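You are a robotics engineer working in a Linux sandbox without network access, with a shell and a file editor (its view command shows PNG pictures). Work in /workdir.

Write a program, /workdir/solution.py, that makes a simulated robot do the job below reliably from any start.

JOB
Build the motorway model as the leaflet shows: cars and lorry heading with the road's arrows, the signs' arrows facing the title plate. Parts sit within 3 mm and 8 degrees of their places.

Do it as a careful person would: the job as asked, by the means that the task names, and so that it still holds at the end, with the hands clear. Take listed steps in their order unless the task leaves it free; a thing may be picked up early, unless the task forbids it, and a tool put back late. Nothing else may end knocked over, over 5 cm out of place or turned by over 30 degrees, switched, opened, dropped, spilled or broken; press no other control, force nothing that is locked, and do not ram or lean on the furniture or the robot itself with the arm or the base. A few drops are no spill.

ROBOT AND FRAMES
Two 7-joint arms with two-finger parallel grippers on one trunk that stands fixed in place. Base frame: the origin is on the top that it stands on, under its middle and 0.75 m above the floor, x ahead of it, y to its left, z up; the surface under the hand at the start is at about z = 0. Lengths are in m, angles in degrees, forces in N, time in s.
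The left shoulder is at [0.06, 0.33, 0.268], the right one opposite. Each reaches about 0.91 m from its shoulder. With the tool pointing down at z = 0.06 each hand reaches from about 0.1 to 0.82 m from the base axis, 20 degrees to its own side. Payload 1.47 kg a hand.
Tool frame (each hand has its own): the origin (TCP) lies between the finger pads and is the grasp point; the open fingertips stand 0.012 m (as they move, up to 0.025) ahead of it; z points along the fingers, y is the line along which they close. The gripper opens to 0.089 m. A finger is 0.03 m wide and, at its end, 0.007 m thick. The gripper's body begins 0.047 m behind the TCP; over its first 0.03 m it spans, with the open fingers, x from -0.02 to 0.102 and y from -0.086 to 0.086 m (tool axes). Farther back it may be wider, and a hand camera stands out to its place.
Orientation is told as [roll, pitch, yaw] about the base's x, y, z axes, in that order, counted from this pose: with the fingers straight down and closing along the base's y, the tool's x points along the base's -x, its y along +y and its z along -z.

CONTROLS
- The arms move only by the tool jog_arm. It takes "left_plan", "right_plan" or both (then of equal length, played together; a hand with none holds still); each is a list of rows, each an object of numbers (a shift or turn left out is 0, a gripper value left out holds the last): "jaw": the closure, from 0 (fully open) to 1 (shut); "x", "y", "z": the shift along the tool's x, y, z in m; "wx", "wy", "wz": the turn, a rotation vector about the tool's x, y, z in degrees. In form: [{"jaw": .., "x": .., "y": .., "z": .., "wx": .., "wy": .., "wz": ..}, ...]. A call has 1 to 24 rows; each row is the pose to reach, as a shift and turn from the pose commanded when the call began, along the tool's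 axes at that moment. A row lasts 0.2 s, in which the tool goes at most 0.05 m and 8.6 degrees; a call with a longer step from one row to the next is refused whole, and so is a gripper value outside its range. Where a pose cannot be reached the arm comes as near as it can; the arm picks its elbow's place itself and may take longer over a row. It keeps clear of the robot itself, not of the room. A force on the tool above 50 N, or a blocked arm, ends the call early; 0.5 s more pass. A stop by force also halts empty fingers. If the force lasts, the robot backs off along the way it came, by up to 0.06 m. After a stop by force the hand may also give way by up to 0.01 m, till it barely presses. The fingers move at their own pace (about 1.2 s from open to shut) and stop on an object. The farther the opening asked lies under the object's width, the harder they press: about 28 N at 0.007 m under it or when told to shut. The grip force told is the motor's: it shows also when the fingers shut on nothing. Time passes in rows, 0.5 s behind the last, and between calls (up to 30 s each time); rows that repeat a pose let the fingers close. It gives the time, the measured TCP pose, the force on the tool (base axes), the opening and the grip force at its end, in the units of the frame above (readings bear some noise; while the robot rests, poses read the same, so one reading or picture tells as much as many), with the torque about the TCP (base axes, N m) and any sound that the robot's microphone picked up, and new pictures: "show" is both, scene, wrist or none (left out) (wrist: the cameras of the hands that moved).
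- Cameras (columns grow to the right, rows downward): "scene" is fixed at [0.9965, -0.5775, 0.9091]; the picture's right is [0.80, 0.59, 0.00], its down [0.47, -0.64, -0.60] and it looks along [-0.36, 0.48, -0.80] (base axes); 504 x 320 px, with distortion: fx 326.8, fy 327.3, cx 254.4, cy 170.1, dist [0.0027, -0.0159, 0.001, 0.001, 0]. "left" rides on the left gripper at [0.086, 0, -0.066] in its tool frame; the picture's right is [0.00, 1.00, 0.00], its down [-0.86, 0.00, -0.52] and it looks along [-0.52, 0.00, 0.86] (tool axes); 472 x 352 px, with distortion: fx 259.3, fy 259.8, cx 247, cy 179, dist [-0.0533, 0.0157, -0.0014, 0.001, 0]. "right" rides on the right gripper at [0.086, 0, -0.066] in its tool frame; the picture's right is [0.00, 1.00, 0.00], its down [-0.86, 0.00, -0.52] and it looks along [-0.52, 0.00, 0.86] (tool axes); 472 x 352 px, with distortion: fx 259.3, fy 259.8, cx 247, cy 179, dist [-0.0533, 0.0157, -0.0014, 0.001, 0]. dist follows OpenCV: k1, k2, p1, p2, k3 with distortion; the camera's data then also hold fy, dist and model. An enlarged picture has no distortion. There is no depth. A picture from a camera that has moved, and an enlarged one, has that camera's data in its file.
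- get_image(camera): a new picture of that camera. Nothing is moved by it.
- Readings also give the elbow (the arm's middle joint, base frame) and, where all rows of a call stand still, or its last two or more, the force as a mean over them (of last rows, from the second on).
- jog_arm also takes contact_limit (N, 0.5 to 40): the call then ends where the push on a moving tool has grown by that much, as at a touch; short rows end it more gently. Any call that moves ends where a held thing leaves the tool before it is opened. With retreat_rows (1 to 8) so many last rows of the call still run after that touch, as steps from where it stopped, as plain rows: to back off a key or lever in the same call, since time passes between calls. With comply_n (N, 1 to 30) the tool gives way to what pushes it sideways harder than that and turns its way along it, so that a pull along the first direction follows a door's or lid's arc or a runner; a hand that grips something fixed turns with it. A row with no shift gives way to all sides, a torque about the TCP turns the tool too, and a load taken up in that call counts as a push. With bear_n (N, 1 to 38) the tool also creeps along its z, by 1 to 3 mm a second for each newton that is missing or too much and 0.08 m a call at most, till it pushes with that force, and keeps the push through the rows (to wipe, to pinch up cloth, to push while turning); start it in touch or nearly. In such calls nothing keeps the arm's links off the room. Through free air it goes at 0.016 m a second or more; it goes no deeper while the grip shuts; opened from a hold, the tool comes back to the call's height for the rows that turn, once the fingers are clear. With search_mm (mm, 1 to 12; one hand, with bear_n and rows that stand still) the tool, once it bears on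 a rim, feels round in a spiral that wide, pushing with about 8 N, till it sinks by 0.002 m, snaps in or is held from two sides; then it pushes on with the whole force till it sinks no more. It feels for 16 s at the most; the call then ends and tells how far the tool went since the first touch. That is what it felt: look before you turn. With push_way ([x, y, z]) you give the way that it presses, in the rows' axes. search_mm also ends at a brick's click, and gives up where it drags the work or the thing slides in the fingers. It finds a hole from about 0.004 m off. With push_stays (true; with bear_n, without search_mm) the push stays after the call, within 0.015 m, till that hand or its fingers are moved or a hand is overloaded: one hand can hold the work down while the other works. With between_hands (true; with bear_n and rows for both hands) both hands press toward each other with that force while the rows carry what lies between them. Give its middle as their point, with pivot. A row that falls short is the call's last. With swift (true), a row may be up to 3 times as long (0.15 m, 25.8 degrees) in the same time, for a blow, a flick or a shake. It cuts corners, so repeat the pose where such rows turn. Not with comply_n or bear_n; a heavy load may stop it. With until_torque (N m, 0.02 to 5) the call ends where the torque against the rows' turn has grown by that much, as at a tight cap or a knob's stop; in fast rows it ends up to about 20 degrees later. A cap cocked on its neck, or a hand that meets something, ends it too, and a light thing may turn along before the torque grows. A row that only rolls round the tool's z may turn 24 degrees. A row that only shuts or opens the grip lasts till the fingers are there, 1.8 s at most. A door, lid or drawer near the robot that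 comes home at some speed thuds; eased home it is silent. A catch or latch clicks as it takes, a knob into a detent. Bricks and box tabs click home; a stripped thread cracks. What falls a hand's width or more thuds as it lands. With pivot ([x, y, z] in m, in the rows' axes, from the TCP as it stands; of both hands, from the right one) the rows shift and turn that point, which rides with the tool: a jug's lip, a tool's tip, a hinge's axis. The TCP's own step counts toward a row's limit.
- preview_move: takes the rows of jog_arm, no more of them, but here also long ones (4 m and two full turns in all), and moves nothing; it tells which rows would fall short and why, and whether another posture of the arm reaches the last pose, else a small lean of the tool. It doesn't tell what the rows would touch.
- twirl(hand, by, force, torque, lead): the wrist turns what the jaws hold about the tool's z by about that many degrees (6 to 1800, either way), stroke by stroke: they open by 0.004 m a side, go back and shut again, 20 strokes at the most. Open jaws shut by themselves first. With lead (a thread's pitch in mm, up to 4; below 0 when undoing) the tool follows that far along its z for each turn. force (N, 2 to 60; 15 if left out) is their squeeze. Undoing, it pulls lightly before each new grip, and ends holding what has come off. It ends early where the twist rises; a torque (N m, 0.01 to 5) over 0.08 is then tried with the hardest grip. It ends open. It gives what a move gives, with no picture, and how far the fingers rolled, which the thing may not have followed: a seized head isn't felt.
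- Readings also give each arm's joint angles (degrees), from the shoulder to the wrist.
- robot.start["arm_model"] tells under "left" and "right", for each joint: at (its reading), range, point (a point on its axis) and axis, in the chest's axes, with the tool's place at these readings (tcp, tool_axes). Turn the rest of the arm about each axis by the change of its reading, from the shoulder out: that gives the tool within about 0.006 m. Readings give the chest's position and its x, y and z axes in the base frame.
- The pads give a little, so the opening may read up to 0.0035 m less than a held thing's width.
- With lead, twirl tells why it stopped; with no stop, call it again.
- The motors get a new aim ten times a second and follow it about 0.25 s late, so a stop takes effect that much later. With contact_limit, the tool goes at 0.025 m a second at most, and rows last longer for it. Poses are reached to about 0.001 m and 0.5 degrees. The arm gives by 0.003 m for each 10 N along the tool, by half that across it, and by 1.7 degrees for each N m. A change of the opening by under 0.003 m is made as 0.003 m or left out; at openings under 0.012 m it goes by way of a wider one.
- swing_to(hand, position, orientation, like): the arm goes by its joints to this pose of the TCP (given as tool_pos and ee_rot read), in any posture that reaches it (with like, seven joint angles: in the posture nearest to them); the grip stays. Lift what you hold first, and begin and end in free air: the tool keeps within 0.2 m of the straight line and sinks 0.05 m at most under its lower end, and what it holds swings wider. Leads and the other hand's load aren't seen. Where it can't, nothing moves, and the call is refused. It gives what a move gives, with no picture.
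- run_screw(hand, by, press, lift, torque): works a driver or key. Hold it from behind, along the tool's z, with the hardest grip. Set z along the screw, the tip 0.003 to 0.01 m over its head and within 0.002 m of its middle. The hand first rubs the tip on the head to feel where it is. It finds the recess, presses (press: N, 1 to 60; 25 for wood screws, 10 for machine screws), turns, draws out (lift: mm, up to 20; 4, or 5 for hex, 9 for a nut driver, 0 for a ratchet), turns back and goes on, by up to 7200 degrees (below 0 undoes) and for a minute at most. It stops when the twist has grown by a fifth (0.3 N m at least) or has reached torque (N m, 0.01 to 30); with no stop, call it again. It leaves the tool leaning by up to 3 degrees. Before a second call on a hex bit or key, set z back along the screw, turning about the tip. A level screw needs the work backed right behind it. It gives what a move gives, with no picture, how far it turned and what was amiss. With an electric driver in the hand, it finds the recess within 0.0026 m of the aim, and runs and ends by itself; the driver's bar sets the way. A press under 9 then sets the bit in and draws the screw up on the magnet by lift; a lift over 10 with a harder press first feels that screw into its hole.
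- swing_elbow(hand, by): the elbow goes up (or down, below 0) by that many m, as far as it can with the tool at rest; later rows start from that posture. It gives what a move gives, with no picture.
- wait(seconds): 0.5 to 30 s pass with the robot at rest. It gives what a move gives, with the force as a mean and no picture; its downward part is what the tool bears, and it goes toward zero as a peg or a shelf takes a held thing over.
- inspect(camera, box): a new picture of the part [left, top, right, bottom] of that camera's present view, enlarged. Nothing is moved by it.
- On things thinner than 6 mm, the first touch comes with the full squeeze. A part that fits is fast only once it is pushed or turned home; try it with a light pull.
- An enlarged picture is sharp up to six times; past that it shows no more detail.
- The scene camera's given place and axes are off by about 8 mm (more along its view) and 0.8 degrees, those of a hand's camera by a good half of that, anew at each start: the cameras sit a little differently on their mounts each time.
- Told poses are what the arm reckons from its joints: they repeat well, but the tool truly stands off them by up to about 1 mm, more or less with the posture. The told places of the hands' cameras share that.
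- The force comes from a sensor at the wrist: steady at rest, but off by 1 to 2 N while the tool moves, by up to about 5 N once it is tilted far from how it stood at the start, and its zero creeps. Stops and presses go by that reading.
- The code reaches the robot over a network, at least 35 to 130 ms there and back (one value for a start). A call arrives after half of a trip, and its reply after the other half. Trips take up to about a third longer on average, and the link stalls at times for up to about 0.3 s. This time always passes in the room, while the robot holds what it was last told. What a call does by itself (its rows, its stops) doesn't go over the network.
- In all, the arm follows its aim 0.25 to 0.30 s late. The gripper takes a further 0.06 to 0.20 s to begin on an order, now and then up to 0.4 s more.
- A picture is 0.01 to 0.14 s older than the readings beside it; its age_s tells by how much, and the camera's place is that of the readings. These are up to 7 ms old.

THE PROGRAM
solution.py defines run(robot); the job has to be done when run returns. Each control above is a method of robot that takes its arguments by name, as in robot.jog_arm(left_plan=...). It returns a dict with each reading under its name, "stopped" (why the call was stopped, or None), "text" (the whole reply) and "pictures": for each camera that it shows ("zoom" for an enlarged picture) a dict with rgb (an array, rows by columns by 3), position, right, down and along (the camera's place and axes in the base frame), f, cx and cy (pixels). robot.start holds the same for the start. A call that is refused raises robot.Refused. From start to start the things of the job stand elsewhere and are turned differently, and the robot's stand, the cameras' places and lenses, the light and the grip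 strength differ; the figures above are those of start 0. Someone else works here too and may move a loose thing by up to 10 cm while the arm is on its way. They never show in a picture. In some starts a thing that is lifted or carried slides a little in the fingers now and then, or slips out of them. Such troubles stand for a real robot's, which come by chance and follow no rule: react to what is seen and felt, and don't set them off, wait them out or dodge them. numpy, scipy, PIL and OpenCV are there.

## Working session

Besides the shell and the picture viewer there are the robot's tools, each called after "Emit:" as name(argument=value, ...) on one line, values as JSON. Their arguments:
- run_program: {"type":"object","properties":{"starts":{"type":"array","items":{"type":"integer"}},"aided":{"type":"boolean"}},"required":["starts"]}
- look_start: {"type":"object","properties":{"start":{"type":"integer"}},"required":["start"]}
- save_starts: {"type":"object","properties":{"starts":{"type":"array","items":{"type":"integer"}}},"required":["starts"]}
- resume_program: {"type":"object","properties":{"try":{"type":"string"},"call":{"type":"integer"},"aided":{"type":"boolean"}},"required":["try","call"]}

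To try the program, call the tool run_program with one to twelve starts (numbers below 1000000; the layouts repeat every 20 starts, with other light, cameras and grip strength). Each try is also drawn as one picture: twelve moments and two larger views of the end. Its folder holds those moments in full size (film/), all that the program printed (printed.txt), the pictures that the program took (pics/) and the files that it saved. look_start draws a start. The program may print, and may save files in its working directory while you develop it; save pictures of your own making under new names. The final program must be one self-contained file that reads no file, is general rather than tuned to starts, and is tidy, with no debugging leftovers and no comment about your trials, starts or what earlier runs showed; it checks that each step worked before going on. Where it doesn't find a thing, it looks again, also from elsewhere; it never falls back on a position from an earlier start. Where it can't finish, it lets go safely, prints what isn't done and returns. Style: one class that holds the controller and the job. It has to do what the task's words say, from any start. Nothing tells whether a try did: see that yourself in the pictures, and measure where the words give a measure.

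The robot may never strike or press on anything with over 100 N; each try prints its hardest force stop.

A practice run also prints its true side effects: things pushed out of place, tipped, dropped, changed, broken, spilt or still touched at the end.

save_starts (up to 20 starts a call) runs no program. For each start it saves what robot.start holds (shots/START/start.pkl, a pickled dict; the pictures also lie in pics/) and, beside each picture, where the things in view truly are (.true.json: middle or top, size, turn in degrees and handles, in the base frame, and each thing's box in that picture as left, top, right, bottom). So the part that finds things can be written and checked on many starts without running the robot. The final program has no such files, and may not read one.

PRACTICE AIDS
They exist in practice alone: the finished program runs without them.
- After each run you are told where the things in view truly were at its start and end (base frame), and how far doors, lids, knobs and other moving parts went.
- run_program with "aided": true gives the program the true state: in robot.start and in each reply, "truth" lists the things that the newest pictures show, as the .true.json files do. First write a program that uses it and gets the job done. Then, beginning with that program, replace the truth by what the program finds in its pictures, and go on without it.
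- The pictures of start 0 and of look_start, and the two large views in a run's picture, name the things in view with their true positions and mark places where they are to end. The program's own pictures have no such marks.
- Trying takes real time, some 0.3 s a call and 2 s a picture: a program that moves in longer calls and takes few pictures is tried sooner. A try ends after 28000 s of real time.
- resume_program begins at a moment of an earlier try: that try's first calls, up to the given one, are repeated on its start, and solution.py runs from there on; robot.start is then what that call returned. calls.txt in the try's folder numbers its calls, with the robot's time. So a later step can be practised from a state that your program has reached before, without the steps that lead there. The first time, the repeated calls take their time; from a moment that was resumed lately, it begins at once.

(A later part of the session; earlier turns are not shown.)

```bash
cd /workdir; sed -n 330,660p src/f_builder.py
```

```text
        """Takes the tool to a pose, with the other arm out of the way. The arm takes the posture
        that suits the pose to which it is to go on."""
        for other in self.arms:
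            if other is not arm:
                self.park(other)
        arm.parked = False
        self.move_to(arm, goal, onward)

    def move_to(self, arm, goal, onward=None):
        final, back = (goal, 0) if onward is None else (onward, DRAW_BACK)
        joints = reach(arm, goal[None], self.posture(arm, final[None], back)[0])[0][0]
        route = self.route(arm, goal, joints)
        stopped = "no free way"
        if np.isfinite(route.cost):
            stopped = self.jog(arm, route.up) if len(route.up) else None
            if not stopped and len(route.up) and np.abs(arm.joints - route.way[0]).max() > 0.4:
                return self.move_to(arm, goal, onward)
            for way in np.array_split(route.way, 1 + int(np.ptp(route.way[:, 0]) / 1.3)):
                stopped = stopped or self.swing(arm, way)
            if np.abs(arm.joints - route.way[-1]).max() > 0.8:
                stopped = stopped or "it took another posture"
            if len(route.down):
                stopped = stopped or self.jog(arm, [*route.down[-2::-1], goal])
        distance, angle = apart(arm.pose, goal)
        if stopped or distance > 0.008 or angle > 4:
            if arm.load:
                self.check_load(arm, self.picture(arm))
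            arm.failures.append(final)
            raise InterruptedError(f"the {arm.name} arm did not get there: {stopped or 'it fell short'}")

    def park(self, arm):
        """Puts the hand high up on its own side."""
        if not arm.parked:
            outward = turn("z", np.array([50, 30, 10]) * np.sign(arm.points[0, 1]))[:, None]
            tools = frame(arm.points[0]) @ outward @ shift(0.3, 0, 0.16) @ turn("z", range(0, 360, 15))
            tools = tools.reshape(-1, 4, 4) @ DOWN
            best = tools[self.easiest([arm], tools, np.repeat([0, 0.7, 2], 24))[1]]
            self.move_to(arm, best)
            arm.parked = True

    # ------------------------------------------------------------ looking

    def picture(self, arm, zoom=1.0):
        """A view from the hand's camera, once the arm is at rest."""
        self.read(self.robot.wait(seconds=0.5))
        middle = np.array(self.robot.start["pictures"][arm.name]["rgb"].shape[1::-1]) / 2
        box = np.r_[middle - middle / zoom, middle + middle / zoom].tolist()
        reply = (self.robot.inspect(camera=arm.name, box=box) if zoom > 1 else
                 self.robot.get_image(camera=arm.name))
        view = develop(reply["pictures"]["zoom" if zoom > 1 else arm.name], arm.cast)
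        view.arm, view.tool, view.number = arm, arm.pose, self.pictures
        view.pose = arm.pose @ arm.mount @ arm.lens
        view.blockers = [(fingers(round(arm.opening / MM)), arm.pose)]
        if arm.load:
            view.blockers.append((arm.load.shape, arm.pose @ arm.held))
        for older in self.views:
            older.maps.clear()
        self.views, self.pictures = self.views[-39:] + [view], self.pictures + 1
        return view

    def staged(self, view, but=None):
        """The view with all that is known to stand in it, but one part."""
        return with_blockers(view, view.blockers + self.obstacles(but))

    def look(self, arms, tools, costs, zoom):
        """A view from the cheapest of some tool poses; each may have a zoom of its own."""
        arm, best = self.easiest(arms, tools, costs)
        self.travel(arm, tools[best])
        return self.picture(arm, np.broadcast_to(zoom, len(tools))[best])

    def look_at(self, part, normals):
        """A close view of a part, as square as may be onto a face with one of these normals."""
        middle = middle_of(part.shape, part.pose)
        tools = viewpoints(middle, (0.2, 0.27, 0.34, 0.41), (10, 35, 50))
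        sights = (tools @ shift(*CAMERA))[:, :3, 3] - middle
        facing, distances = (unit(sights) @ np.transpose(normals)).max(1), np.linalg.norm(sights, axis=1)
        clear = unblocked(middle + sights, middle, self.obstacles(part)) & (facing > 0.45)
        costs = np.where(clear, 4 * (1 - facing) + 5 * distances + self.likeness(tools) / 3, np.inf)
        return self.look(self.arms, tools, costs, np.maximum(distances / 0.15, 1.7))

    def likeness(self, tools):
        """A cost for seeing much the same as in the last few views."""
        cost = np.zeros(len(tools))
        for view in self.views[-3:]:
            distance, angle = apart(view.tool, tools)
            cost += 3 * np.maximum(1 - angle / 110, 0) * (distance < 0.4)
        return cost

    def get_bearings(self):
        """Finds the base, the mat and the leaflet, and how the cameras sit on the hands."""
        self.insist(self.scan_scene)
        self.insist(self.find_leaflet)
        for arm in sorted(self.arms, key=self.base_distance):
            for _ in range(4 * SIGHTINGS):
                if arm.sightings < SIGHTINGS:
                    self.insist(self.sight_base, arm)
        found = best_fit(self.leaflet.shape, [self.leaflet.pose], self.views, (10, 10, 3),
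                         (0.2, 0.2, 3), (6, 4, 2))
        self.leaflet.pose = levelled(self.leaflet.rest, found.pose)
        self.fit_mat([shift(x=x) for x in (0, 0.03, -0.03, 0.06, -0.06, 0.09, -0.09)])

    def base_distance(self, arm):
        return np.linalg.norm(arm.points[0] - self.base.pose[:3, 3])

    def scan_scene(self):
        """Rough places of the base and the mat from the scene camera."""
        reply = self.robot.get_image(camera="scene") if self.pictures else self.robot.start
        views, self.pictures = [develop(reply["pictures"]["scene"])], self.pictures + 1
        found = seek(self.base.shape, self.base.rest, 180, grid((0.52, 0, 0), (0.25, 0.6), 0.008), views, 0.008)
        if found.score < 0.25:
            raise InterruptedError("the scene camera does not show the base")
        self.base.pose = levelled(self.base.rest, found.pose)
        spots = grid(self.base.pose[:3, 3] * [1, 1, 0], (0.07, 0.15), 0.012)
        found = seek(self.mat.shape, turn("z", -20) @ self.mat.rest, 40, spots, views, 0.012)
        self.mat.pose = levelled(self.mat.rest, found.pose)

    def fit_mat(self, shifts):
        """Finds the mat's edges in the hands' views, setting out from some shifts of its pose."""
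        found = best_fit(self.mat.shape, self.mat.pose @ np.array(shifts),
                         [self.staged(view) for view in self.views], (30, 30, 1), (0.1, 0.1, 4),
                         (16, 10, 6, 3, 1.5))
        self.mat.pose = levelled(self.mat.rest, found.pose)

    def find_leaflet(self):
        """Looks back from high up for the leaflet, which stands behind the mat and faces it."""
        behind = (self.mat.pose @ shift(x=-0.3))[:3, 3] * [1, 1, 0]
        tools = viewpoints(behind + 0.13 * UP, 0.42, (20, 30, 40))
        backward = tools[:, :3, 0] @ self.mat.pose[:3, 0]
        view = self.look(self.arms, tools, self.likeness(tools) - 3 * backward ** 3, 1.0)
        found = seek(self.leaflet.shape, turn("z", heading(self.mat.pose) - 30) @ self.leaflet.rest, 60,
                     grid(behind, (0.12, 0.25), 0.01), [view], 0.01)
        if found.score < 0.25:
            raise InterruptedError("the leaflet is not to be seen")
        self.leaflet.pose, self.lowest = levelled(self.leaflet.rest, found.pose), OVER_PARTS

    def sight_base(self, arm):
        """Finds the base in a new view, and learns from it how the camera sits and tints."""
        if not arm.load:
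            self.open_to(arm, FULL_OPENING)
        middle = self.base.pose[:3, 3]
        tools = viewpoints(middle, (0.28, 0.38), (0, 15, 30, 45))
        costs = self.likeness(tools) + 10 * np.linalg.norm(tools[:, :3, 3] - middle, axis=1)
        view = self.look([arm], tools, costs, 1.0)
        views = [self.staged(view)]
        rough = seek(self.base.shape, self.base.rest, 180, grid(middle * [1, 1, 0], 0.13, 0.007), views, 0.007)
        along_road = rough.pose @ frame(grid(0, (0, 0.06), 0.007))
        rough = best_fit(self.base.shape, [self.base.pose, *along_road], views, 5, 1, (4, 3, 2, 1, 0.6))
        fits = [best_fit(self.base.pegged, [rough.pose @ way], views, 5, 1, (3, 2, 1, 0.5, 0.4))
                for way in turn("z", (0, 180))]
        if any(place.part for place in self.places):
            found = min(fits, key=lambda found: apart(self.base.pose, found.pose)[1])
        else:
            found = max(fits, key=lambda found: appraise(self.base.pegs, found.pose, views).edges)
        if found.support < 0.6:
            raise InterruptedError("the base is not to be seen")
        self.calibrate(view, found)
        arm.cast += (road_cast(self.base.shape, found.pose, views[0]) - arm.cast) / arm.sightings

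    def calibrate(self, view, found):
        """Updates the poses of the base and the lenses by a sighting, as a Kalman filter does. One
        that disagrees puts the base in doubt, and also a lens that is not yet well known."""
        lever = adjoint(inverse(found.pose) @ view.pose)
        slope = np.hstack([np.eye(6)] + [-lever * (arm is view.arm) for arm in self.arms])
        noise = np.linalg.inv(found.weights + np.eye(6)) + lever @ doubt(0.5, 0.05) @ lever.T
        error = offset(self.base.pose, found.pose)
        spread = slope @ self.covariance @ slope.T + noise
        if error @ np.linalg.solve(spread, error) > 60 or self.covariance[2, 2] > MM ** 2:
            self.set_base(levelled(self.base.rest, found.pose))
            self.covariance[:6], self.covariance[:, :6] = 0, 0
            self.covariance[:6, :6] = doubt((30, 30, 0.2), (0.02, 0.02, 5))
            if view.arm.sightings < SIGHTINGS:
                own = 6 + 6 * HANDS.index(view.arm.name)
                self.covariance[own:own + 6, own:own + 6] += doubt(6, 0.6)
                view.arm.sightings = 0
            error, spread = offset(self.base.pose, found.pose), slope @ self.covariance @ slope.T + noise
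        view.arm.sightings += 1
        gain = np.linalg.solve(spread, slope @ self.covariance).T
        self.covariance -= gain @ spread @ gain.T
        steps = (gain @ error).reshape(3, 6)
        self.set_base(nudged(self.base.pose, steps[0]))
        for arm, step in zip(self.arms, steps[1:]):
            arm.lens = nudged(arm.lens, step)
        for older in self.views:
            older.pose = older.tool @ older.arm.mount @ older.arm.lens

    # ------------------------------------------------------------ finding the parts

    def bench_spots(self, parts, step):
        """Points on the floor where some missing parts may be."""
        spots = carry(self.mat.pose, grid((-0.05, 0, 0), (0.3, 0.66), step))
        spots[:, 2] = self.floor(spots)
        likely = np.zeros(len(spots), bool)
        for part in parts:
            if part.last is None:
                likely |= (spots[:, 2] < BASE_TOP) | (part.searches > 3)
            else:
                distance = np.linalg.norm(spots[:, :2] - middle_of(part.shape, part.last)[:2], axis=1)
                likely |= distance < SEARCH_REACH[part.searches]
        return spots[likely & (box_gap(carry(inverse(self.leaflet.pose), spots), LEAFLET_BULK) > 0)]

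    def survey(self, spots):
        """New views that show each spot, and those near the mat twice, as far as the arms get them."""
        first, looks = self.pictures, np.zeros(len(spots), int)
        near = box_gap(carry(inverse(self.mat.pose), spots), self.mat.shape.box) < 0.09
        earlier = np.array([view.tool for view in self.views])[:, None]
        for arm in sorted(self.arms, key=lambda arm: arm.parked):
            own = spots[:, 1] * arm.points[0, 1] >= 0
            if len(spots) < 200:
                own[:] = own.mean() >= 0.5
            if not own.any():
                continue
            self.open_to(arm, FULL_OPENING)
            targets = spots[own][np.unique(np.floor(spots[own] / 0.07), axis=0, return_index=True)[1]]
            tools = viewpoints(targets, 0.35, (0, 14, 28), 30)
            costs, joints = self.effort(arm, tools)
            tools, joints, costs = (values[np.isfinite(costs)] for values in (tools, joints, costs))
            costs += 2 * (np.linalg.norm(earlier[..., :3, :] - tools[:, :3], axis=(2, 3)) < 0.1).any(0)
            shown = in_survey_view(carry(inverse(tools @ arm.mount), spots))
            while len(tools):
                gains = shown @ (own * ((looks == 0) * (1.5 + 1.5 * near) + (looks == 1) * near))
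                best = np.argmax(gains / (2 + costs + 0.2 * np.abs(joints - arm.joints).max(1)))
                if gains[best] < min(30, 0.4 * own.sum()):
                    break
                if self.attempt(self.travel, arm, tools[best]):
                    looks += sees(self.staged(self.picture(arm, 1.3)), spots + 0.02 * UP, 20)[0]
                shown[apart(tools[best], tools)[0] < 0.05] = False
        return [view for view in self.views if view.number >= first]

    def find_missing(self, place):
        """Searches ever more widely for parts that are not on the map, longest for one that is
        needed for this place."""
        while True:
            lacking = all(part.name != place.name for part in self.loose())
            parts = [part for part in self.missing() if part.searches < (
                len(SEARCH_REACH) if lacking and part.name == place.name else 4)]
            if not parts:
                break
            views = self.survey(self.bench_spots(parts, 0.03))
            if all(part.last is None and part.pose is None for part in self.parts):
                views = self.views
                self.fit_mat([shift(y=y) for y in (0, 0.04, -0.04, 0.08, -0.08)])
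            if views:
                self.find(parts, views)
            for part in parts:
                part.searches += part.pose is None
        if lacking:
            raise RuntimeError(f"no {place.name} is to be found")

    def find(self, parts, views):
        """Puts those of the missing parts on the map that the views show."""
        bare = [with_blockers(view, view.blockers + [(self.leaflet.shape, self.leaflet.pose)])
                for view in views]
        finds = []
        for name in dict.fromkeys(part.name for part in parts):
            wanted = [part for part in parts if part.name == name]
            for guess in self.guesses(wanted, bare):
                found = self.refine(wanted[0], guess, showing(wanted[0].shape, guess, bare))
                middle = middle_of(wanted[0].shape, found.pose)
                if found.score > 0.2:
                    own = appraise(wanted[0].shape, found.pose, showing(wanted[0].shape, guess, bare),
                                   [(self.base.pegged, self.base.pose), (self.mat.shape, self.mat.pose)])
                    found.score = min(found.score, own.score + 0.04)
                found.score -= 0.15 * sum(other == name and np.linalg.norm(spot - middle) < 0.012
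                                          for other, spot in self.mirages)
                finds.append((found, wanted))
        for found, wanted in sorted(finds, key=lambda find: -find[0].score - 0.04 * find[0].pose[2, 2]):
            part = next((part for part in wanted if part.pose is None), None)
            if (part and found.score > FOUND - 0.03 * max(part.searches - 2, 0) and found.share > 0.4
                    and not any(clash(part.shape, found.pose, other.shape, other.pose)
                                for other in self.standing())):
                part.pose, part.sure, part.since = found.pose, False, views[0].number

    def guesses(self, parts, views):
        """Poses at which the views may show some missing parts of one kind."""
        kind, spots = parts[0].kind, self.bench_spots(parts, SEARCH_STEP)
        for other in self.standing():
            spots = spots[box_gap(carry(inverse(other.pose), spots), other.shape.box) > 3 * MM]
        proposals = []
        for rest, sweep in zip(kind.rests, kind.sweeps):
            likely = sift(kind.shape, rest, spots, views, SEARCH_STEP)
            proposals += propose(kind.shape, rest, sweep, likely, views, SEARCH_STEP)
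        return (likeliest(proposals, 10 + 6 * len(parts))
                + [part.last for part in parts if part.last is not None])

    def tipped(self, kind, pose):
        """Poses near a given one in which a part lies across the nearest edge of the mat."""
        edges = self.mat.pose @ turn("z", (0, 90, 180, 270))
        edges = edges @ frame(np.tile(self.mat.shape.size[:2] / 2, 2)[:, None] * [1, 0, 0])
        edge = edges[middle_of(kind.shape, inverse(edges) @ pose)[:, 0].argmax()]
        tips = edge @ turn("y", np.arange(0, 28, 0.25)) @ inverse(edge)
        flat, about = laid(kind, pose, MAT_TOP), frame(middle_of(kind.shape, pose))
        poses = []
        for inward, angle in ((0, 0), (0.003, 0), (0, 7), (0, -7)):
            ways = tips @ frame(-inward * edge[:3, 0]) @ about @ turn("z", angle) @ inverse(about) @ flat
            poses.append(ways[np.abs(carry(ways, kind.shape.corners)[..., 2].min(1)).argmin()])
        return poses

    def refine(self, part, guess, views):
        """The best fit of a part near a guess; one in which it rests on its floor is preferred."""
        free = best_fit(part.shape, [guess], views, (4, 4, 1.5), (5, 5, 10), (3, 2, 1.2, 0.7, 0.5))
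        if free.score < 0.15:
            return free
        ground = carry(free.pose, part.shape.corners)[:, None] + grid(0, 0.004, 0.004)
        levels = np.unique(self.floor(ground))[::-1]
        guesses = [laid(part.kind, free.pose, level) for level in levels]
        if len(levels) > 1 and levels[0] == MAT_TOP and free.score > 0.22:
            guesses += self.tipped(part.kind, free.pose)
        firmness = 0.3 if len(levels) == 1 and free.pose[2, 2] > 0.9 else 1.0
        rested = best_fit(part.shape, guesses, views, (4, 4, firmness), (firmness, firmness, 10),
                          (3, 1.8, 1, 0.6, 0.5))
        return rested if rested.score > free.score - 0.08 else free

    def recheck(self, part, view):
        """Finds a loose part anew in a close view, and raises an error if it is not where it was."""
        found = self.refine(part, part.pose, [self.staged(view, part)])
        before, sure = part.pose, part.sure
        if found.score > CERTAIN:
            part.pose = found.pose
        else:
            self.take_off_map(part)
            self.find([part], [view])
            if part.pose is None and found.score > FOUND:
                part.pose = found.pose
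        if part.pose is None:
            self.mirages.append((part.name, middle_of(part.shape, before)))
            raise InterruptedError(f"the {part.name} is not to be seen where it was")
        distance, angle = apart(before @ part.kind.turns, part.pose)
        if distance.min() > 0.012 or angle.min() > 35:
            raise InterruptedError(f"the {part.name} does not lie as it did")
        part.pose, part.sure = part.pose @ inverse(part.kind.turns[angle.argmin()]), sure
```

```bash
cd /workdir; sed -n 660,970p src/f_builder.py; cat tail.py
```

```text
    def review(self, view, but=None):
        """Doubts the parts that the view should show well and does not."""
        for part in self.standing(but):
            if np.linalg.norm(middle_of(part.shape, part.pose) - view.pose[:3, 3]) < 0.36:
                views = [self.staged(view, part)]
                found = best_fit(part.shape, [part.pose], views, 2, 3, (2, 1, 0.6))
                gone = found.share > 0.75 and found.score < 0.17
                if part.place and (gone or mark_sighting(part.kind, found.pose, views) < 0):
                    part.sure = False
                elif gone:
                    print(f"A {part.name} has left its place.")
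                    self.take_off_map(part)

    def identify(self, part):
        """Settles which way round a part lies, where its outline leaves that open."""
        for looks_left in (4, 3, 2, 1, 0):
            recent = [view for view in self.views if view.number >= part.since]
            views = [self.staged(view, part) for view in showing(part.shape, part.pose, recent)]
            ways = [self.refine(part, part.pose @ way, views) for way in part.kind.alike]
            ways, normals = open_ways(part.kind, ways, views)
            if not (normals and looks_left):
                break
            if self.attempt(self.look_at, part, normals):
                self.recheck(part, self.views[-1])
        part.pose, part.sure = ways[0].pose, True

    # ------------------------------------------------------------ planning

    def best_move(self, arm, part, goals, surcharges, limit=np.inf):
        """The cheapest way for an arm to bring a part to one of some poses, if it costs less
        than the limit."""
        best = Record(cost=limit, arm=None)
        holding = arm.load is part
        for grips in [arm.grips] if holding else grips_of(part.kind):
            boxes = gripper(grips.width, grips.opened, STAND_OFF)
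            picks = grips.costs + (0 if holding else
                                   rough_cost(arm, part.shape, part.pose[None], grips, 40)[0] + arm.parked)
            puts = rough_cost(arm, part.shape, goals, grips, 30) + surcharges[:, None]
            rough = picks + puts.min(0)
            for batch in np.array_split(np.argsort(rough)[:1500], 15):
                batch = batch[rough[batch] < best.cost]
                if not len(batch):
                    break
                cost, joints = np.zeros(1), arm.joints[None]
                if not holding:
                    cost, joints = self.hardship(arm, part.pose @ grips.poses[batch], boxes, 0.008, part, DRAW_BACK)
                totals = puts[:, batch] + picks[batch] + cost + 0.08 * np.abs(joints - arm.joints).max(1)
                pairs = np.argsort(totals, axis=None)[:200]
                goal, grip = np.unravel_index(pairs[totals.flat[pairs] < best.cost], totals.shape)
                if len(goal):
                    tools = goals[goal] @ grips.poses[batch[grip]]
                    cost, final = self.hardship(arm, tools, boxes, 0.008, part, DRAW_BACK)
                    cost += totals[goal, grip] + 0.08 * np.abs(final - joints[grip]).max(1)
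                    k = cost.argmin()
                    if cost[k] < best.cost:
                        best = Record(cost=cost[k], arm=arm, part=part, goal=goals[goal[k]], place=None,
                                      grip=grips.poses[batch[grip[k]]], width=grips.width, opened=grips.opened)
        return best

    def plan(self, place):
        """The move of a part to its place; or to a better place to take it from; or of a part
        that is in the way."""
        holder = self.holder()
        arms = [holder] if holder else self.arms
        parts = [holder.load] if holder else [part for part in self.loose() if part.name == place.name]
        best = Record(cost=np.inf, arm=None)
        for part, arm in product(parts, arms):
            if part.name == place.name and not (holder and holder.regrip):
                goals = self.base.pose @ place.pose @ part.kind.turns
                move = self.best_move(arm, part, goals, np.zeros(len(goals)), best.cost)
                if move.arm:
                    best, best.place = move, place
        for part in parts:
            if best.cost > 6 + 10 * part.stagings:
                move = self.plan_rest(arms, part, best.cost, 4 + 10 * part.stagings)
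                best = move if move.arm else best
        if parts and not best.arm and not holder:
            for other in sorted(self.loose(), key=lambda other: apart(other.pose, parts[0].pose)[0]):
                if not best.arm and not other.stagings and apart(other.pose, parts[0].pose)[0] < 0.2:
                    best = self.plan_rest(arms, other)
        return best

    def free_spots(self, arm, part):
        """The three best spots on the mat for an arm to put a part down, with their costs."""
        radius = np.linalg.norm(part.shape.size[:2]) / 2
        spots = carry(self.mat.pose, grid(0, self.mat.shape.size[:2] / 2 - min(radius + 0.01, 0.05), 0.02))
        gap = np.min([box_gap(carry(inverse(thing.pose), spots + 0.01 * UP), thing.shape.box)
                      for thing in (self.base, *self.standing(part))], axis=0)
        costs = np.where(gap > radius + 0.008, 3 * shortfall(gap / (radius + 0.045)), np.inf)
        for shoulder in (arm.points[0], min(self.arms, key=self.base_distance).points[0]):
            costs += ((np.linalg.norm((spots - shoulder)[:, :2], axis=1) - 0.48) / 0.2) ** 4
        for _ in range(3):
            best = costs.argmin()
            yield spots[best], costs[best]
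            costs[np.linalg.norm(spots - spots[best], axis=1) < 0.06] = np.inf

    def plan_rest(self, arms, part, limit=np.inf, surcharge=0.0):
        """The cheapest move of a part to a free spot: upright, or else with its top towards the
        arm that is to take it next, and in any case not as it lies now."""
        rests = np.array(part.kind.rests + part.kind.leans)
        rests = (turn("z", np.arange(0, 360, 30))[:, None] @ rests).reshape(-1, 4, 4)
        shoulder = min(self.arms, key=self.base_distance).points[0]
        best = Record(cost=limit, arm=None)
        for arm in arms:
            for spot, cost in self.free_spots(arm, part):
                goals, tops = frame(spot) @ rests, rests[:, :3, 2]
                worse = np.select([tops[:, 2] > 0.99, tops[:, 2] > 0.5, tops[:, 2] < -0.5], [0, 2, 40],
                                  14 - 3 * tops @ unit((shoulder - spot) * [1, 1, 0]))
                if part.pose is not None:
                    worse += 30 * ((apart(part.pose, goals)[0] < 0.1) & (tops @ part.pose[:3, 2] > 0.8))
                    worse += 8 * part.stagings * (tops[:, 2] < min(part.pose[2, 2] + 0.3, 0.5))
                move = self.best_move(arm, part, goals, worse + cost + surcharge, best.cost)
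                best = move if move.arm else best
        return best

    # ------------------------------------------------------------ handling

    def pick(self, move):
        arm, part = move.arm, move.part
        self.open_to(arm, move.opened)
        self.travel(arm, part.pose @ stand_off(part.shape, move.grip), part.pose @ move.grip)
        view = self.picture(arm, 1.25)
        self.recheck(part, view)
        self.review(view, part)
        above, tool = part.pose @ stand_off(part.shape, move.grip), part.pose @ move.grip
        boxes = gripper(move.width, move.opened, STAND_OFF)
        if self.hardship(arm, tool[None], boxes, 0.008, part, near=arm.joints)[0][0] > move.cost + 4:
            arm.failures.append(tool)
            raise InterruptedError(f"the {part.name} needs another grip")
        stopped = self.jog(arm, [above, tool], contact_limit=6)
        if not stopped:
            self.read(self.play(arm, [{"jaw": 1.0}]))
        if stopped or not -4.5 * MM < arm.opening - move.width < 3 * MM:
            trouble = stopped or f"the fingers shut to {arm.opening / MM:.0f} mm"
            arm.failures.append(tool)
            self.open_to(arm, max(move.opened, arm.opening + 0.006 * (not stopped)))
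            self.jog(arm, [above])
            self.recheck(part, self.picture(arm, 1.25))
            raise InterruptedError(f"no grip on the {part.name}: {trouble}")
        arm.load, arm.held, arm.regrip = part, inverse(move.grip), False
        arm.grips = Record(width=move.width, opened=move.opened, poses=move.grip[None], costs=np.zeros(1))
        self.take_off_map(part)

    def check_load(self, arm, view):
        """Sees how the part sits in the fingers, and raises an error if it has left them. One that
        has slid far is to be set down and gripped anew."""
        part, views = arm.load, [with_blockers(view, view.blockers[:1])]
        found = best_fit(part.shape, [arm.pose @ arm.held], views, (1, 0.7, 0.7), (0.7, 1.2, 0.7),
                         (1.5, 1, 0.6, 0.4, 0.3), arm.pose)
        pads = shift(z=fingertip(arm.grips.width) - 0.008)
        slides = [shift(x, 0, z) @ pads @ turn("y", angle) @ inverse(pads)
                  for x, z, angle in product((0, 0.005, -0.005), (0, 0.005), (0, 10, -10))]
        slid = best_fit(part.shape, [arm.pose @ slide @ arm.held for slide in slides], views,
                        (4, 0.7, 4), (0.7, 8, 0.7), (2.5, 1.5, 1, 0.6, 0.4, 0.3), arm.pose)
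        moved = np.abs(outline(part.shape, found.pose, views[0]).slope @ offset(found.pose, slid.pose))
        if slid.score > found.score + 0.13 and (found.score < FOUND or np.mean(moved > 1.5) > 0.1):
            found = slid
        if arm.opening < arm.grips.width - 5 * MM or found.score < 0.2 and arm.opening < 5 * MM:
            arm.load, part.last = None, arm.pose @ arm.held
            raise InterruptedError(f"the {part.name} has slipped out of the fingers")
        far = np.greater(apart(arm.pose @ arm.held, found.pose), (0.006, 8)).any()
        arm.regrip |= (far or found.score < 0.2) and part.stagings < 3
        arm.held = inverse(arm.pose) @ found.pose
        arm.grips.poses = inverse(arm.held)[None]
        view.blockers[1:] = [(part.shape, found.pose)]

    def check_base(self, view):
        """The base's pose in a close view; if it has been moved, it is sought and an error raised."""
        shape, views, spreads = self.base.pegged, [self.staged(view)], (2.5, 1.5, 0.8, 0.5, 0.3)
        found = best_fit(shape, [self.base.pose], views, (2, 2, 0.6), (0.1, 0.1, 0.5), spreads)
        if found.support < 0.75:
            guesses = [found.pose, *(self.base.pose @ frame(grid(0, 0.01, 0.01)))]
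            found = best_fit(shape, guesses, views, (10, 10, 0.6), (0.1, 0.1, 3), (7, 4, *spreads))
        if found.support < 0.55:
            self.sight_base(view.arm)
            raise InterruptedError("the base was not where it had been")
        self.set_base(levelled(self.base.rest, found.pose))
        return found.pose

    def line_up(self, move):
        """Holds the part over the goal of a move; returns the tool's pose for it to be there."""
        arm, part, goal = move.arm, move.part, move.goal
        above, on_base = shift(z=part.kind.peg_height + 0.012), inverse(self.base.pose) @ goal
        tool = goal @ inverse(arm.held)
        if np.greater(apart(arm.pose, above @ tool), (0.02, 10)).any():
            self.travel(arm, above @ tool, tool)
        for _ in range(3):
            view = self.picture(arm)
            self.check_load(arm, view)
            if move.place and arm.regrip:
                raise InterruptedError(f"the {part.name} does not sit in the fingers as it should")
            if move.place:
                goal = self.check_base(view) @ on_base
                move.goal = self.base.pose @ on_base
            tool = goal @ inverse(arm.held)
            if np.less(apart(arm.pose, above @ tool), (0.004, 3)).all():
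                break
            boxes = gripper(arm.grips.width, arm.grips.opened, STAND_OFF)
            if np.isinf(self.hardship(arm, tool[None], boxes, 0.008, part, near=arm.joints)[0][0]):
                raise InterruptedError(f"the {part.name} has slid too far in the fingers")
            self.jog(arm, [above @ tool])
        return tool

    def lower(self, arm, tool, height):
        """Brings the tool down on a pose, gently from a height on, till it touches; tells how far
        above the pose that is."""
        self.jog(arm, [shift(z=height) @ tool])
        self.jog(arm, [shift(z=-2 * MM) @ tool], 1.5 * MM, contact_limit=5)
        return arm.pose[2, 3] - tool[2, 3]

    def let_go(self, arm):
        """Opens the fingers and draws the hand back; returns a view of the part."""
        part = arm.load
        self.open_to(arm, arm.grips.opened)
        part.pose, part.since, arm.load = arm.pose @ arm.held, self.pictures, None
        self.jog(arm, [part.pose @ stand_off(part.shape, inverse(arm.held))])
        return self.picture(arm, 1.25)

    def put_in_place(self, move):
        """Puts the held part on its peg and presses it home. As feeling round for the peg may drag
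        the base, that is kept for a part that has been gripped anew."""
        arm, part, peg = move.arm, move.part, move.part.kind.peg_height
        for search in ({}, {"search_mm": 3}, {"search_mm": 5}) if part.stagings else ({}, {}):
            tool = self.line_up(move)
            if 1.5 * MM < self.lower(arm, tool, peg + 0.004) < peg + 0.003:
                down = (-UP @ arm.pose[:3, :3]).tolist()
                self.read(self.play(arm, [{}] * 10, bear_n=PRESS, push_way=down, **search))
                arm.aim = arm.pose
            if arm.pose[2, 3] - tool[2, 3] < 2.8 * MM:
                break
            self.jog(arm, [shift(z=peg + 0.012) @ tool])
        else:
            arm.regrip = True
            raise InterruptedError(f"the {part.name} does not go onto its peg")
        view = self.let_go(arm)
        part.pose, part.place, part.sure, move.place.part = move.goal, move.place, False, part
        part.sure = self.sits(part, view)
        self.review(view, part)

    def put_down(self, move):
        """Sets the held part down on the mat, where it is to be gripped anew."""
        arm, part = move.arm, move.part
        self.lower(arm, self.line_up(move), 0.012 if arm.regrip else 0.005)
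        part.stagings, part.sure = part.stagings + 1, part.sure and not arm.regrip
        view = self.let_go(arm)
        if 0.5 < move.goal[2, 2] < 0.99:
            part.pose, part.sure = laid(part.kind, move.goal, MAT_TOP), False
        self.recheck(part, view)
        self.review(view, part)

    def put_aside(self, arm):
        """Sets the held part down on a free spot, just as it hangs."""
        part, (spot, _) = arm.load, next(self.free_spots(arm, arm.load))
        turned = turn("z", np.arange(0, 360, 15)) @ frame(axes=(arm.pose @ arm.held)[:3, :3])
        tools = np.array([frame(spot) @ resting(part.shape, way) for way in turned]) @ inverse(arm.held)
        high = shift(z=OVER_PARTS + 0.02) @ tools
        best = self.easiest([arm], high, np.zeros(len(high)))[1]
        self.travel(arm, high[best], tools[best])
        self.lower(arm, tools[best], 0.012)
        self.let_go(arm)
        self.take_off_map(part)

    # ------------------------------------------------------------ checking the model

    def sits(self, part, view):
        """Whether a close view shows a placed part down on its peg and the right way round."""
        goal = self.check_base(view) @ inverse(self.base.pose) @ part.pose
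        views = [self.staged(view, part)]
        home = best_fit(part.shape, [goal], views, 0.5, (0.4, 0.4, 2), (1.5, 1, 0.6, 0.4))
        others = [shift(z=part.kind.peg_height) @ goal, *(goal @ turn("z", (0, 180)))]
        other = best_fit(part.shape, others, views, 3, 4, (3, 2, 1.2, 0.7, 0.4))
        best = other if other.score > home.score + 0.08 else home
        distance, angle = apart(goal @ part.kind.turns, best.pose)
        return (best.score > FOUND - 0.06 and distance.min() < 2.8 * MM and angle.min() < 7
                and mark_sighting(part.kind, best.pose, views) >= 0)

    def check_seat(self, part):
        """Looks again at a placed part that is in doubt. If it does not sit, it counts as loose;
        one that carries others has to sit."""
        carries = any(other.place and other.pose[2, 3] > part.pose[2, 3] + MM
                      and overlap(part.shape, part.pose, other.shape, other.pose) > 0
                      for other in self.standing(part))
        front = part.kind.mark and part.pose[:3, :3] @ part.kind.mark.normal
        sides = turn("z", range(0, 360, 45))[:, :3, 0]
        part.sure = True
        normals = [front] if part.kind.mark and front[2] > -0.5 else sides
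        if not (carries or any(self.sits(part, self.look_at(part, normals)) for _ in range(2))):
            print(f"The {part.name} does not sit in its place.")
            part.place.part, part.place, part.sure, part.since = None, None, False, self.pictures - 2
            self.recheck(part, self.views[-1])

    def look_model_over(self):
        """Sees from both ends of the road that every part is still in its place."""
        for side, target in ((1, (0, 0, 0.03)), (-1, (0, 0.05, 0.07))):
            tools = viewpoints(carry(self.base.pose, np.array([target])), 0.28, (30, 45, 55))
            eyes = (inverse(self.base.pose) @ tools @ shift(*CAMERA))[:, :3, 3]
            view = self.look(self.arms, tools, -15 * side * eyes[:, 1], 1.15)
            self.check_base(view)
            self.review(view)


def run(robot):
    Builder(robot).run()


import time, pickle, os, sys
def _pp(T): return '(%.1f %.1f %.1f | %.1f %.1f %.1f)'%(*(T[:3,3]*1e3),*Rotation.from_matrix(T[:3,:3]).as_euler('xyz',degrees=True))
def _st(o): return '(%.1f %.1f %.1f | %.1f %.1f %.1f)'%(*(o[:3]*1e3),*np.degrees(o[3:]))
_best=best_fit; _last=[]
def best_fit(*a,**k):
    r=_best(*a,**k); _last.append(r); del _last[:-40]; return r
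class Logged(Builder):
    save=False
    def read(s,reply):
        s.t=reply['t']; s.reply=reply; return super().read(reply)
    def calibrate(s,view,found):
        super().calibrate(view,found); print(' cal',view.arm.name,'sup %.2f'%found.support,_pp(s.base.pose),_pp(view.arm.lens))
    def find_leaflet(s):
        super().find_leaflet(); print(' leaf %.2f'%_last[-1].score,_pp(s.leaflet.pose),'mat',_pp(s.mat.pose))
    def find(s,parts,views):
        t=time.time(); super().find(parts,views)
        print(' find %d views %.0fs:'%(len(views),time.time()-t),', '.join(p.name+(' -' if p.pose is None else ' %d,%d,%d/%d'%(*(middle_of(p.shape,p.pose)[:2]*1e3),heading(p.pose),np.degrees(np.arccos(min(p.pose[2,2],1))))) for p in parts))
    def identify(s,part):
        n=s.pictures; super().identify(part); print(' ident',part.name,s.pictures-n,'looks',_pp(part.pose))
    def plan(s,place):
        t=time.time(); m=super().plan(place)
        if not m.arm: return m
        tilt=lambda T:np.degrees(np.arccos(min(-T[2,2],1)))
        print('t%d p%d plan %s %s cost %.1f w%d tilt %d>%d %s %.1fs'%(s.t,s.pictures,m.part.name,m.arm.name,m.cost,m.width*1e3,tilt(m.part.pose@m.grip) if m.part.pose is not None else -1,tilt(m.goal@m.grip),'' if m.place else 'STAGE '+_pp(m.goal),time.time()-t)); return m
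    def recheck(s,part,view):
        P=part.pose
        try: super().recheck(part,view)
        finally: print(' recheck p%d %.2f'%(view.number,s.refined.score),'-' if part.pose is None else _st(offset(P,part.pose)))
    def check_load(s,arm,view):
        H=arm.held
        try: super().check_load(arm,view)
        finally: print(' load w%.1f firm %.2f slid %.2f'%(arm.opening*1e3,_last[-2].score,_last[-1].score),_st(offset(H,arm.held)))
    def check_base(s,view):
        B=s.base.pose
        try: return super().check_base(view)
        finally: print(' base sup %.2f'%_last[-1].support,_st(offset(B,_last[-1].pose)))
    def sits(s,part,view):
        ok=super().sits(part,view); h,o=_last[-2:]; g=_last[-3].pose@inverse(s.base.pose)@part.pose
        print(' sits',part.name,ok,'home %.2f'%h.score,_st(offset(g,h.pose)),'other %.2f'%o.score,_st(offset(g,o.pose))); return ok
    def lower(s,arm,tool,height):
        z=super().lower(arm,tool,height); print(' lowered %.1f'%(z*1e3),np.round((arm.pose[:2,3]-tool[:2,3])*1e3,1)); s.tool=tool; return z
    def let_go(s,arm):
        print(' let go',np.round((arm.pose[:3,3]-s.tool[:3,3])*1e3,1)); return super().let_go(arm)
    def fit_mat(s,shifts):
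        super().fit_mat(shifts); print(' mat %.2f'%_last[-1].score,_pp(s.mat.pose),'leaf',_pp(s.leaflet.pose))
    def attempt(s,step,*a):
        def traced(*a):
            try: step(*a)
            except ValueError: import traceback; traceback.print_exc(file=sys.stdout); raise
        return super().attempt(traced,*a)
    def refine(s,part,guess,views):
        r=super().refine(part,guess,views); s.refined=r; return r
    def review(s,view,but=None):
        before=[p for p in s.standing() if p.place and p.sure]; super().review(view,but)
        for p in before:
            if not p.sure: print(' doubt',p.name,'in view',view.number)
_ways=open_ways
def open_ways(kind,fits,views):
    if len(fits)>1: print('  ways',' '.join('%.2f/up%d/m%.2f'%(f.score,round(f.pose[2,2]),mark_sighting(kind,f.pose,views)) for f in fits),[v.number for v in views])
    return _ways(kind,fits,views)
#--run
import re, traceback
class Spy:
    def __init__(s,robot):
        s.r=robot; s.start=robot.start; s.Refused=robot.Refused; s.n=0; s.f=open('dev_calls.txt','w'); s.b=None; s.truth={}; s.t0=time.time(); s.np=0
        os.makedirs('dev',exist_ok=True); pickle.dump(robot.start,open('dev/start.pkl','wb'))
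    def __getattr__(s,name):
        def call(**k):
            s.n+=1; t=time.time(); a={q:v for q,v in k.items() if not q.endswith('_plan')}; h=k.get('hand') or k.get('camera')
            for q in HANDS:
                if q+'_plan' in k: h=q; a['rows']=len(k[q+'_plan']); a['last']={x:round(y,4) for x,y in k[q+'_plan'][-1].items()}
            for q in ('position','orientation','like','push_way','box'):
                if q in a: a[q]=np.round(a[q],3).tolist()
            try: r=getattr(s.r,name)(**k)
            except s.Refused as e:
                print(s.n,name,a,'REFUSED',e,file=s.f,flush=True); print('  refused',name,e); raise
            h=h if h in HANDS else getattr(s,'h','left'); s.h=h
            if 't' not in r: print('%d r%.0f+%.1f'%(s.n,t-s.t0,time.time()-t),name,h,'picture',s.b and s.b.pictures,file=s.f,flush=True)
            else: print('%d t%.1f r%.0f+%.1f'%(s.n,r['t'],t-s.t0,time.time()-t),name,h,a,'->',r[h+'_tool_pos'],r[h+'_ee_rot'],'F',r[h+'_ft_force'],'M',r[h+'_moment'],'w',r[h+'_grip_width'],r[h+'_gripper_force'],'q',r[h+'_joint angles'],'STOP' if r['stopped'] else '',r['stopped'] or '',file=s.f,flush=True)
            extra=[l for l in r.get('text','').split('\n') if not re.match(r'(left_|right_|t:|chest|left joints allow|right joints allow|$)',l)]
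            if name not in('get_image','inspect') and extra: print('     TEXT',' | '.join(extra)[:700],file=s.f,flush=True)
            if r.get('stopped') or 'bear_n' in k: print('  #%d'%s.n,name,{q:v for q,v in a.items() if q in('bear_n','search_mm','contact_limit')},'z %.1f'%(r[h+'_tool_pos'][2]*1e3),'F',r[h+'_ft_force'],'stop:',r['stopped'])
            if r.get('pictures') and s.b:
                b=s.b; key,p=next(iter(r['pictures'].items()))
                pickle.dump(dict(call=s.n,cam=h,pic=dict(p,rgb=cv2.imencode('.png',p['rgb'])[1]),truth=r.get('truth'),base=b.base.pose,mat=b.mat.pose,leaflet=b.leaflet.pose,
                    arms={a.name:dict(lens=a.lens,mount=a.mount,pose=a.pose,opening=a.opening,load=next((i for i,q in enumerate(b.parts) if q is a.load),None),held=getattr(a,'held',None)) for a in b.arms},
                    parts=[(q.name,q.pose,bool(q.place)) for q in b.parts]),open('dev/%03d.pkl'%b.pictures,'wb'))
            return r
        return call
class Real(Logged):
    setbacks=0
    def extra(s,name,r):
        p=next(iter(r['pictures'].values())); s.robot.n+=1; print(s.robot.n,'extra',name,file=s.robot.f,flush=True)
        pickle.dump(dict(p,rgb=cv2.imencode('.png',p['rgb'])[1]),open('dev/%s%03d.pkl'%(name,s.pictures-1),'wb'))
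    def check_load(s,arm,view):
        if EXTRA:
            p=s.robot.start['pictures']['scene']; c=carry(inverse(camera_pose(p)),middle_of(arm.load.shape,arm.pose@arm.held)[None])[0]
            u=np.clip(c[:2]/c[2]*p['f']+[p['cx'],p['cy']],[43,28],[460,291])
            s.extra('s',s.robot.r.inspect(camera='scene',box=np.r_[u-[42,27],u+[42,27]].tolist()))
        super().check_load(arm,view)
    def pick(s,move):
        super().pick(move)
        if EXTRA: s.extra('g',s.robot.r.get_image(camera=move.arm.name))
    def attempt(s,step,*a):
        ok=super().attempt(step,*a); s.setbacks+=not ok
        if not getattr(s,'ending',0) and (s.setbacks>MAX_SETBACKS or time.time()-s.robot.t0>MAX_REAL): s.ending=1; raise RuntimeError('dev limit')
        return ok
    def work_on(s,place):
        print('-- call %d real %d'%(s.robot.n,time.time()-s.robot.t0)); super().work_on(place)
def run(robot):
    spy=Spy(robot); b=spy.b=Real(spy); k=int(re.search(r'start(\d+)',os.getcwd()).group(1))
    if k in ONLY: b.places=[p for i,p in enumerate(b.places) if i in ONLY[k]]
    b.run(); print('END t %.0f real %.0f pictures %d setbacks %d'%(b.t,time.time()-spy.t0,b.pictures,b.setbacks))
```

```bash
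cd /workdir; ls runs; for r in runs/013*; do echo == $r; grep -E "plan|lowered|bear_n|let go|load w|Setback" $r/printed.txt | cut -c1-150 | awk '/plan/{p=$0} /load w/{l=$0} /lowered/{h=$2; if (h>1.5) {print p; print l; print $0; f=1} else f=0} /bear_n/{if(f)print $0} /let go/{if(f) print $0; f=0} /Setback/{print}' ; done | head -220
```

```text
002_start1
003_start7
004_start0
005_start0
005_start3
006_start3
006_start5
007_start3
007_start5
008_start19
008_start4
009_start20
009_start23
010_start28
010_start29
011_start40
011_start44
012_start22
012_start25
012_start35
012_start36
013_start45
013_start48
013_start55
013_start56
== runs/013_start45
t257 p43 plan hedge left cost 1.1 w16 tilt 0>0  0.5s
 load w16.0 firm 0.73 slid 0.74 (-0.2 -0.2 0.1 | 0.1 0.0 -0.0)
 lowered 6.1 [-0.2 -0.3]
  #155 jog_arm {'bear_n': 9.0} z 49.8 F [-2.9, 2.3, 7.8] stop: None
 let go [ 0.2 -0.3 -0.4]
t431 p61 plan lorry left cost 1.0 w24 tilt 0>0  0.4s
 load w24.0 firm 0.58 slid 0.59 (-0.2 0.3 -0.0 | 0.2 0.1 -0.3)
 lowered 6.7 [-0.3 -0.3]
  #265 jog_arm {'bear_n': 9.0} z 49.9 F [-2.5, 1.3, 8.1] stop: None
 let go [ 1.  -0.9  0.3]
Setback: no pose to go to
Setback: no pose to go to
Setback: no pose to go to
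Setback: no pose to go to
Setback: the container does not lie as it did
Setback: no way to bring a orange sign
Setback: no way to bring a orange sign
Setback: no way to bring a orange sign
Setback: no way to bring a orange sign
Setback: no way to bring a orange sign
Setback: no way to bring a orange sign
Setback: no way to bring a orange sign
Setback: no way to bring a orange sign
Setback: no way to bring a orange sign
Setback: no way to bring a orange sign
Setback: no way to bring a orange sign
Setback: no way to bring a orange sign
Setback: no way to bring a orange sign
== runs/013_start48
Setback: no pose to go to
Setback: no pose to go to
Setback: no pose to go to
Setback: the hedge has slipped out of the fingers
Setback: the right arm did not get there: stopped in row 5 (right hand): the force on the tool passed its limit at 68 N (the readings are from after t
Setback: the right arm did not get there: it found no way there; nothing moved
Setback: the right arm did not get there: stopped in row 3 (right hand): the held thing left the tool; the commanded pose is now the measured one
Setback: the right arm did not get there: stopped (right hand): the force on the tool passed its limit at 50 N (the readings are from after the stop);
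Setback: the right arm did not get there: stopped in row 3 (right hand): the force on the tool passed its limit at 74 N (the readings are from after t
Setback: the right arm did not get there: stopped in row 2 (right hand): the force on the tool passed its limit at 55 N (the readings are from after t
Setback: the right arm did not get there: stopped in row 3 (right hand): the force on the tool passed its limit at 76 N (the readings are from after t
Setback: the right arm did not get there: stopped in row 2 (right hand): the force on the tool passed its limit at 50 N (the readings are from after t
Setback: the right arm did not get there: stopped (right hand): the held thing left the tool; the commanded pose is now the measured one
Setback: the right arm did not get there: stopped in row 3 (right hand): the force on the tool passed its limit at 50 N (the readings are from after t
Setback: the right arm did not get there: stopped (right hand): the held thing left the tool; the commanded pose is now the measured one
Setback: the right arm did not get there: stopped in row 5 (right hand): the force on the tool passed its limit at 67 N (the readings are from after t
Setback: the right arm did not get there: stopped (right hand): the held thing left the tool; the commanded pose is now the measured one
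Setback: the white car is not to be seen where it was
== runs/013_start55
Setback: the hedge does not lie as it did
Setback: no pose to go to
Setback: no pose to go to
t743 p93 plan beam right cost 2.1 w15 tilt 0>0  0.4s
 load w15.6 firm 0.57 slid 0.58 (0.2 0.5 0.5 | -0.5 -0.0 0.1)
 lowered 4.6 [ 0.6 -0.8]
  #461 jog_arm {'bear_n': 9.0} z 119.0 F [-2.0, -0.2, 8.3] stop: None
t743 p93 plan beam right cost 2.1 w15 tilt 0>0  0.4s
 load w15.2 firm 0.58 slid 0.58 (0.1 -0.1 0.1 | -0.2 -0.2 -0.0)
 lowered 4.4 [0.1 0. ]
  #470 jog_arm {'bear_n': 9.0} z 118.8 F [-1.7, 0.7, 8.9] stop: None
Setback: the beam does not go onto its peg
t788 p97 plan beam right cost 4.2 w15 tilt -1>0 STAGE (481.7 0.7 6.0 | 0.0 0.0 90.0) 0.0s
 load w15.2 firm 0.63 slid 0.63 (0.6 -0.1 -0.0 | -0.2 -0.1 -0.0)
 lowered 4.8 [0.7 0.7]
 let go [0.7 0.7 4.8]
t803 p99 plan beam right cost 0.6 w15 tilt 0>0  0.1s
 load w14.8 firm 0.62 slid 0.60 (-0.7 -0.4 0.3 | -0.3 1.4 -0.2)
 lowered 6.8 [1.  0.5]
  #497 jog_arm {'bear_n': 9.0} z 114.9 F [-1.4, 2.1, 9.0] stop: None
 let go [1.3 0.3 0.2]
Setback: no pose to go to
Setback: the green sign does not sit in the fingers as it should
t897 p111 plan green sign right cost 4.2 w3 tilt -1>10 STAGE (482.7 -559.3 6.0 | 0.0 0.0 30.0) 0.0s
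 load w2.7 firm 0.57 slid 0.63 (-0.2 0.1 -0.0 | 0.1 -0.1 -0.0)
 lowered 3.3 [0.6 0.1]
 let go [0.6 0.1 3.3]
Setback: the green sign does not sit in the fingers as it should
t941 p117 plan green sign right cost 14.2 w3 tilt -1>11 STAGE (441.8 -39.3 6.0 | 0.0 0.0 150.0) 0.0s
 load w2.7 firm 0.67 slid 0.67 (0.1 -0.1 -0.0 | -0.1 0.0 -0.0)
 lowered 3.8 [ 0.4 -0.5]
 let go [ 0.4 -0.5  3.8]
Setback: the green sign does not sit in the fingers as it should
t986 p123 plan green sign right cost 24.2 w3 tilt -1>10 STAGE (441.8 -39.3 6.0 | 0.0 0.0 150.0) 0.0s
 load w2.7 firm 0.66 slid 0.67 (0.1 -0.1 -0.1 | -0.1 0.1 -0.0)
 lowered 3.4 [0.2 0.1]
 let go [0.2 0.1 3.4]
== runs/013_start56
t157 p25 plan hedge right cost 1.1 w16 tilt 0>0  0.6s
 load w15.9 firm 0.59 slid 0.65 (-0.1 0.3 0.3 | 0.5 -0.0 -0.0)
 lowered 8.5 [-0.5  0.1]
  #94 jog_arm {'bear_n': 9.0} z 52.1 F [-2.5, -3.0, 9.1] stop: None
 let go [0.  0.7 2.3]
t188 p28 plan hedge right cost 1.0 w16 tilt 0>0  0.1s
 load w15.9 firm 0.62 slid 0.60 (-0.1 -0.0 0.2 | 0.4 -0.0 -0.1)
 lowered 6.4 [-0.4  0.3]
  #113 jog_arm {'bear_n': 9.0} z 49.7 F [-3.4, -3.4, 9.9] stop: None
 let go [ 0.1  0.4 -0. ]
Setback: the container has slipped out of the fingers
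t490 p63 plan tree left cost 0.2 w34 tilt 0>0  0.9s
 load w32.7 firm 0.58 slid 0.59 (-0.5 -0.3 0.1 | -0.1 1.9 0.0)
 lowered 12.6 [ 0.5 -0.7]
t490 p63 plan tree left cost 0.2 w34 tilt 0>0  0.9s
 load w32.4 firm 0.36 slid 0.43 (-0.5 -0.8 0.3 | 0.2 -0.6 0.0)
 lowered 12.7 [ 0.5 -0.6]
Setback: the tree does not go onto its peg
t518 p66 plan tree left cost 4.5 w34 tilt -1>1 STAGE (401.3 199.8 6.0 | 0.0 0.0 -30.0) 0.0s
 load w32.4 firm 0.38 slid 0.44 (-0.1 -0.2 0.1 | -0.2 0.2 0.0)
 lowered 6.5 [ 0.5 -0.4]
 let go [ 0.5 -0.4  6.5]
t667 p83 plan beam left cost 2.8 w15 tilt 10>0  0.5s
 load w14.7 firm 0.70 slid 0.68 (-1.0 0.4 1.1 | 0.0 1.2 0.4)
 lowered 2.3 [ 0.8 -0.6]
  #428 jog_arm {'bear_n': 9.0} z 114.6 F [-0.5, 0.7, 6.5] stop: None
 let go [ 1.  -0.9  1.9]
t705 p86 plan blue sign left cost 1.1 w3 tilt 15>15  0.2s
 load w2.7 firm 0.58 slid 0.66 (1.1 0.1 -0.1 | -0.0 0.0 0.2)
 lowered 2.9 [ 0.1 -0.7]
  #447 jog_arm {'bear_n': 9.0} z 151.7 F [-0.4, 1.6, 8.1] stop: None
t705 p86 plan blue sign left cost 1.1 w3 tilt 15>15  0.2s
 load w2.7 firm 0.64 slid 0.65 (0.2 0.0 -0.0 | 0.1 -0.3 0.1)
 lowered 3.1 [0.4 0.1]
  #456 jog_arm {'bear_n': 9.0} z 151.9 F [-0.5, 1.4, 9.6] stop: None
Setback: the blue sign does not go onto its peg
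t743 p90 plan blue sign left cost 4.7 w3 tilt -1>14 STAGE (401.3 199.8 6.0 | 0.0 0.0 120.0) 0.0s
 load w2.7 firm 0.72 slid 0.75 (-0.1 -0.1 -0.0 | -0.0 -0.6 0.1)
 lowered 3.6 [0.2 0. ]
 let go [0.2 0.  3.6]
t761 p93 plan blue sign left cost 0.5 w3 tilt 0>0  0.1s
 load w2.7 firm 0.55 slid 0.67 (0.0 0.2 0.1 | -0.2 0.4 -0.1)
 lowered 10.6 [-0. -0.]
  #486 jog_arm {'bear_n': 9.0} z 154.3 F [-0.3, 1.0, 8.6] stop: None
Setback: the blue sign does not sit in the fingers as it should
t789 p97 plan blue sign left cost 14.6 w3 tilt -1>8 STAGE (401.3 199.8 6.0 | 0.0 0.0 150.0) 0.0s
 load w2.7 firm 0.67 slid 0.65 (-0.1 -0.1 -0.0 | -0.1 0.2 0.0)
 lowered 4.4 [0.4 0.3]
 let go [0.4 0.3 4.4]
```

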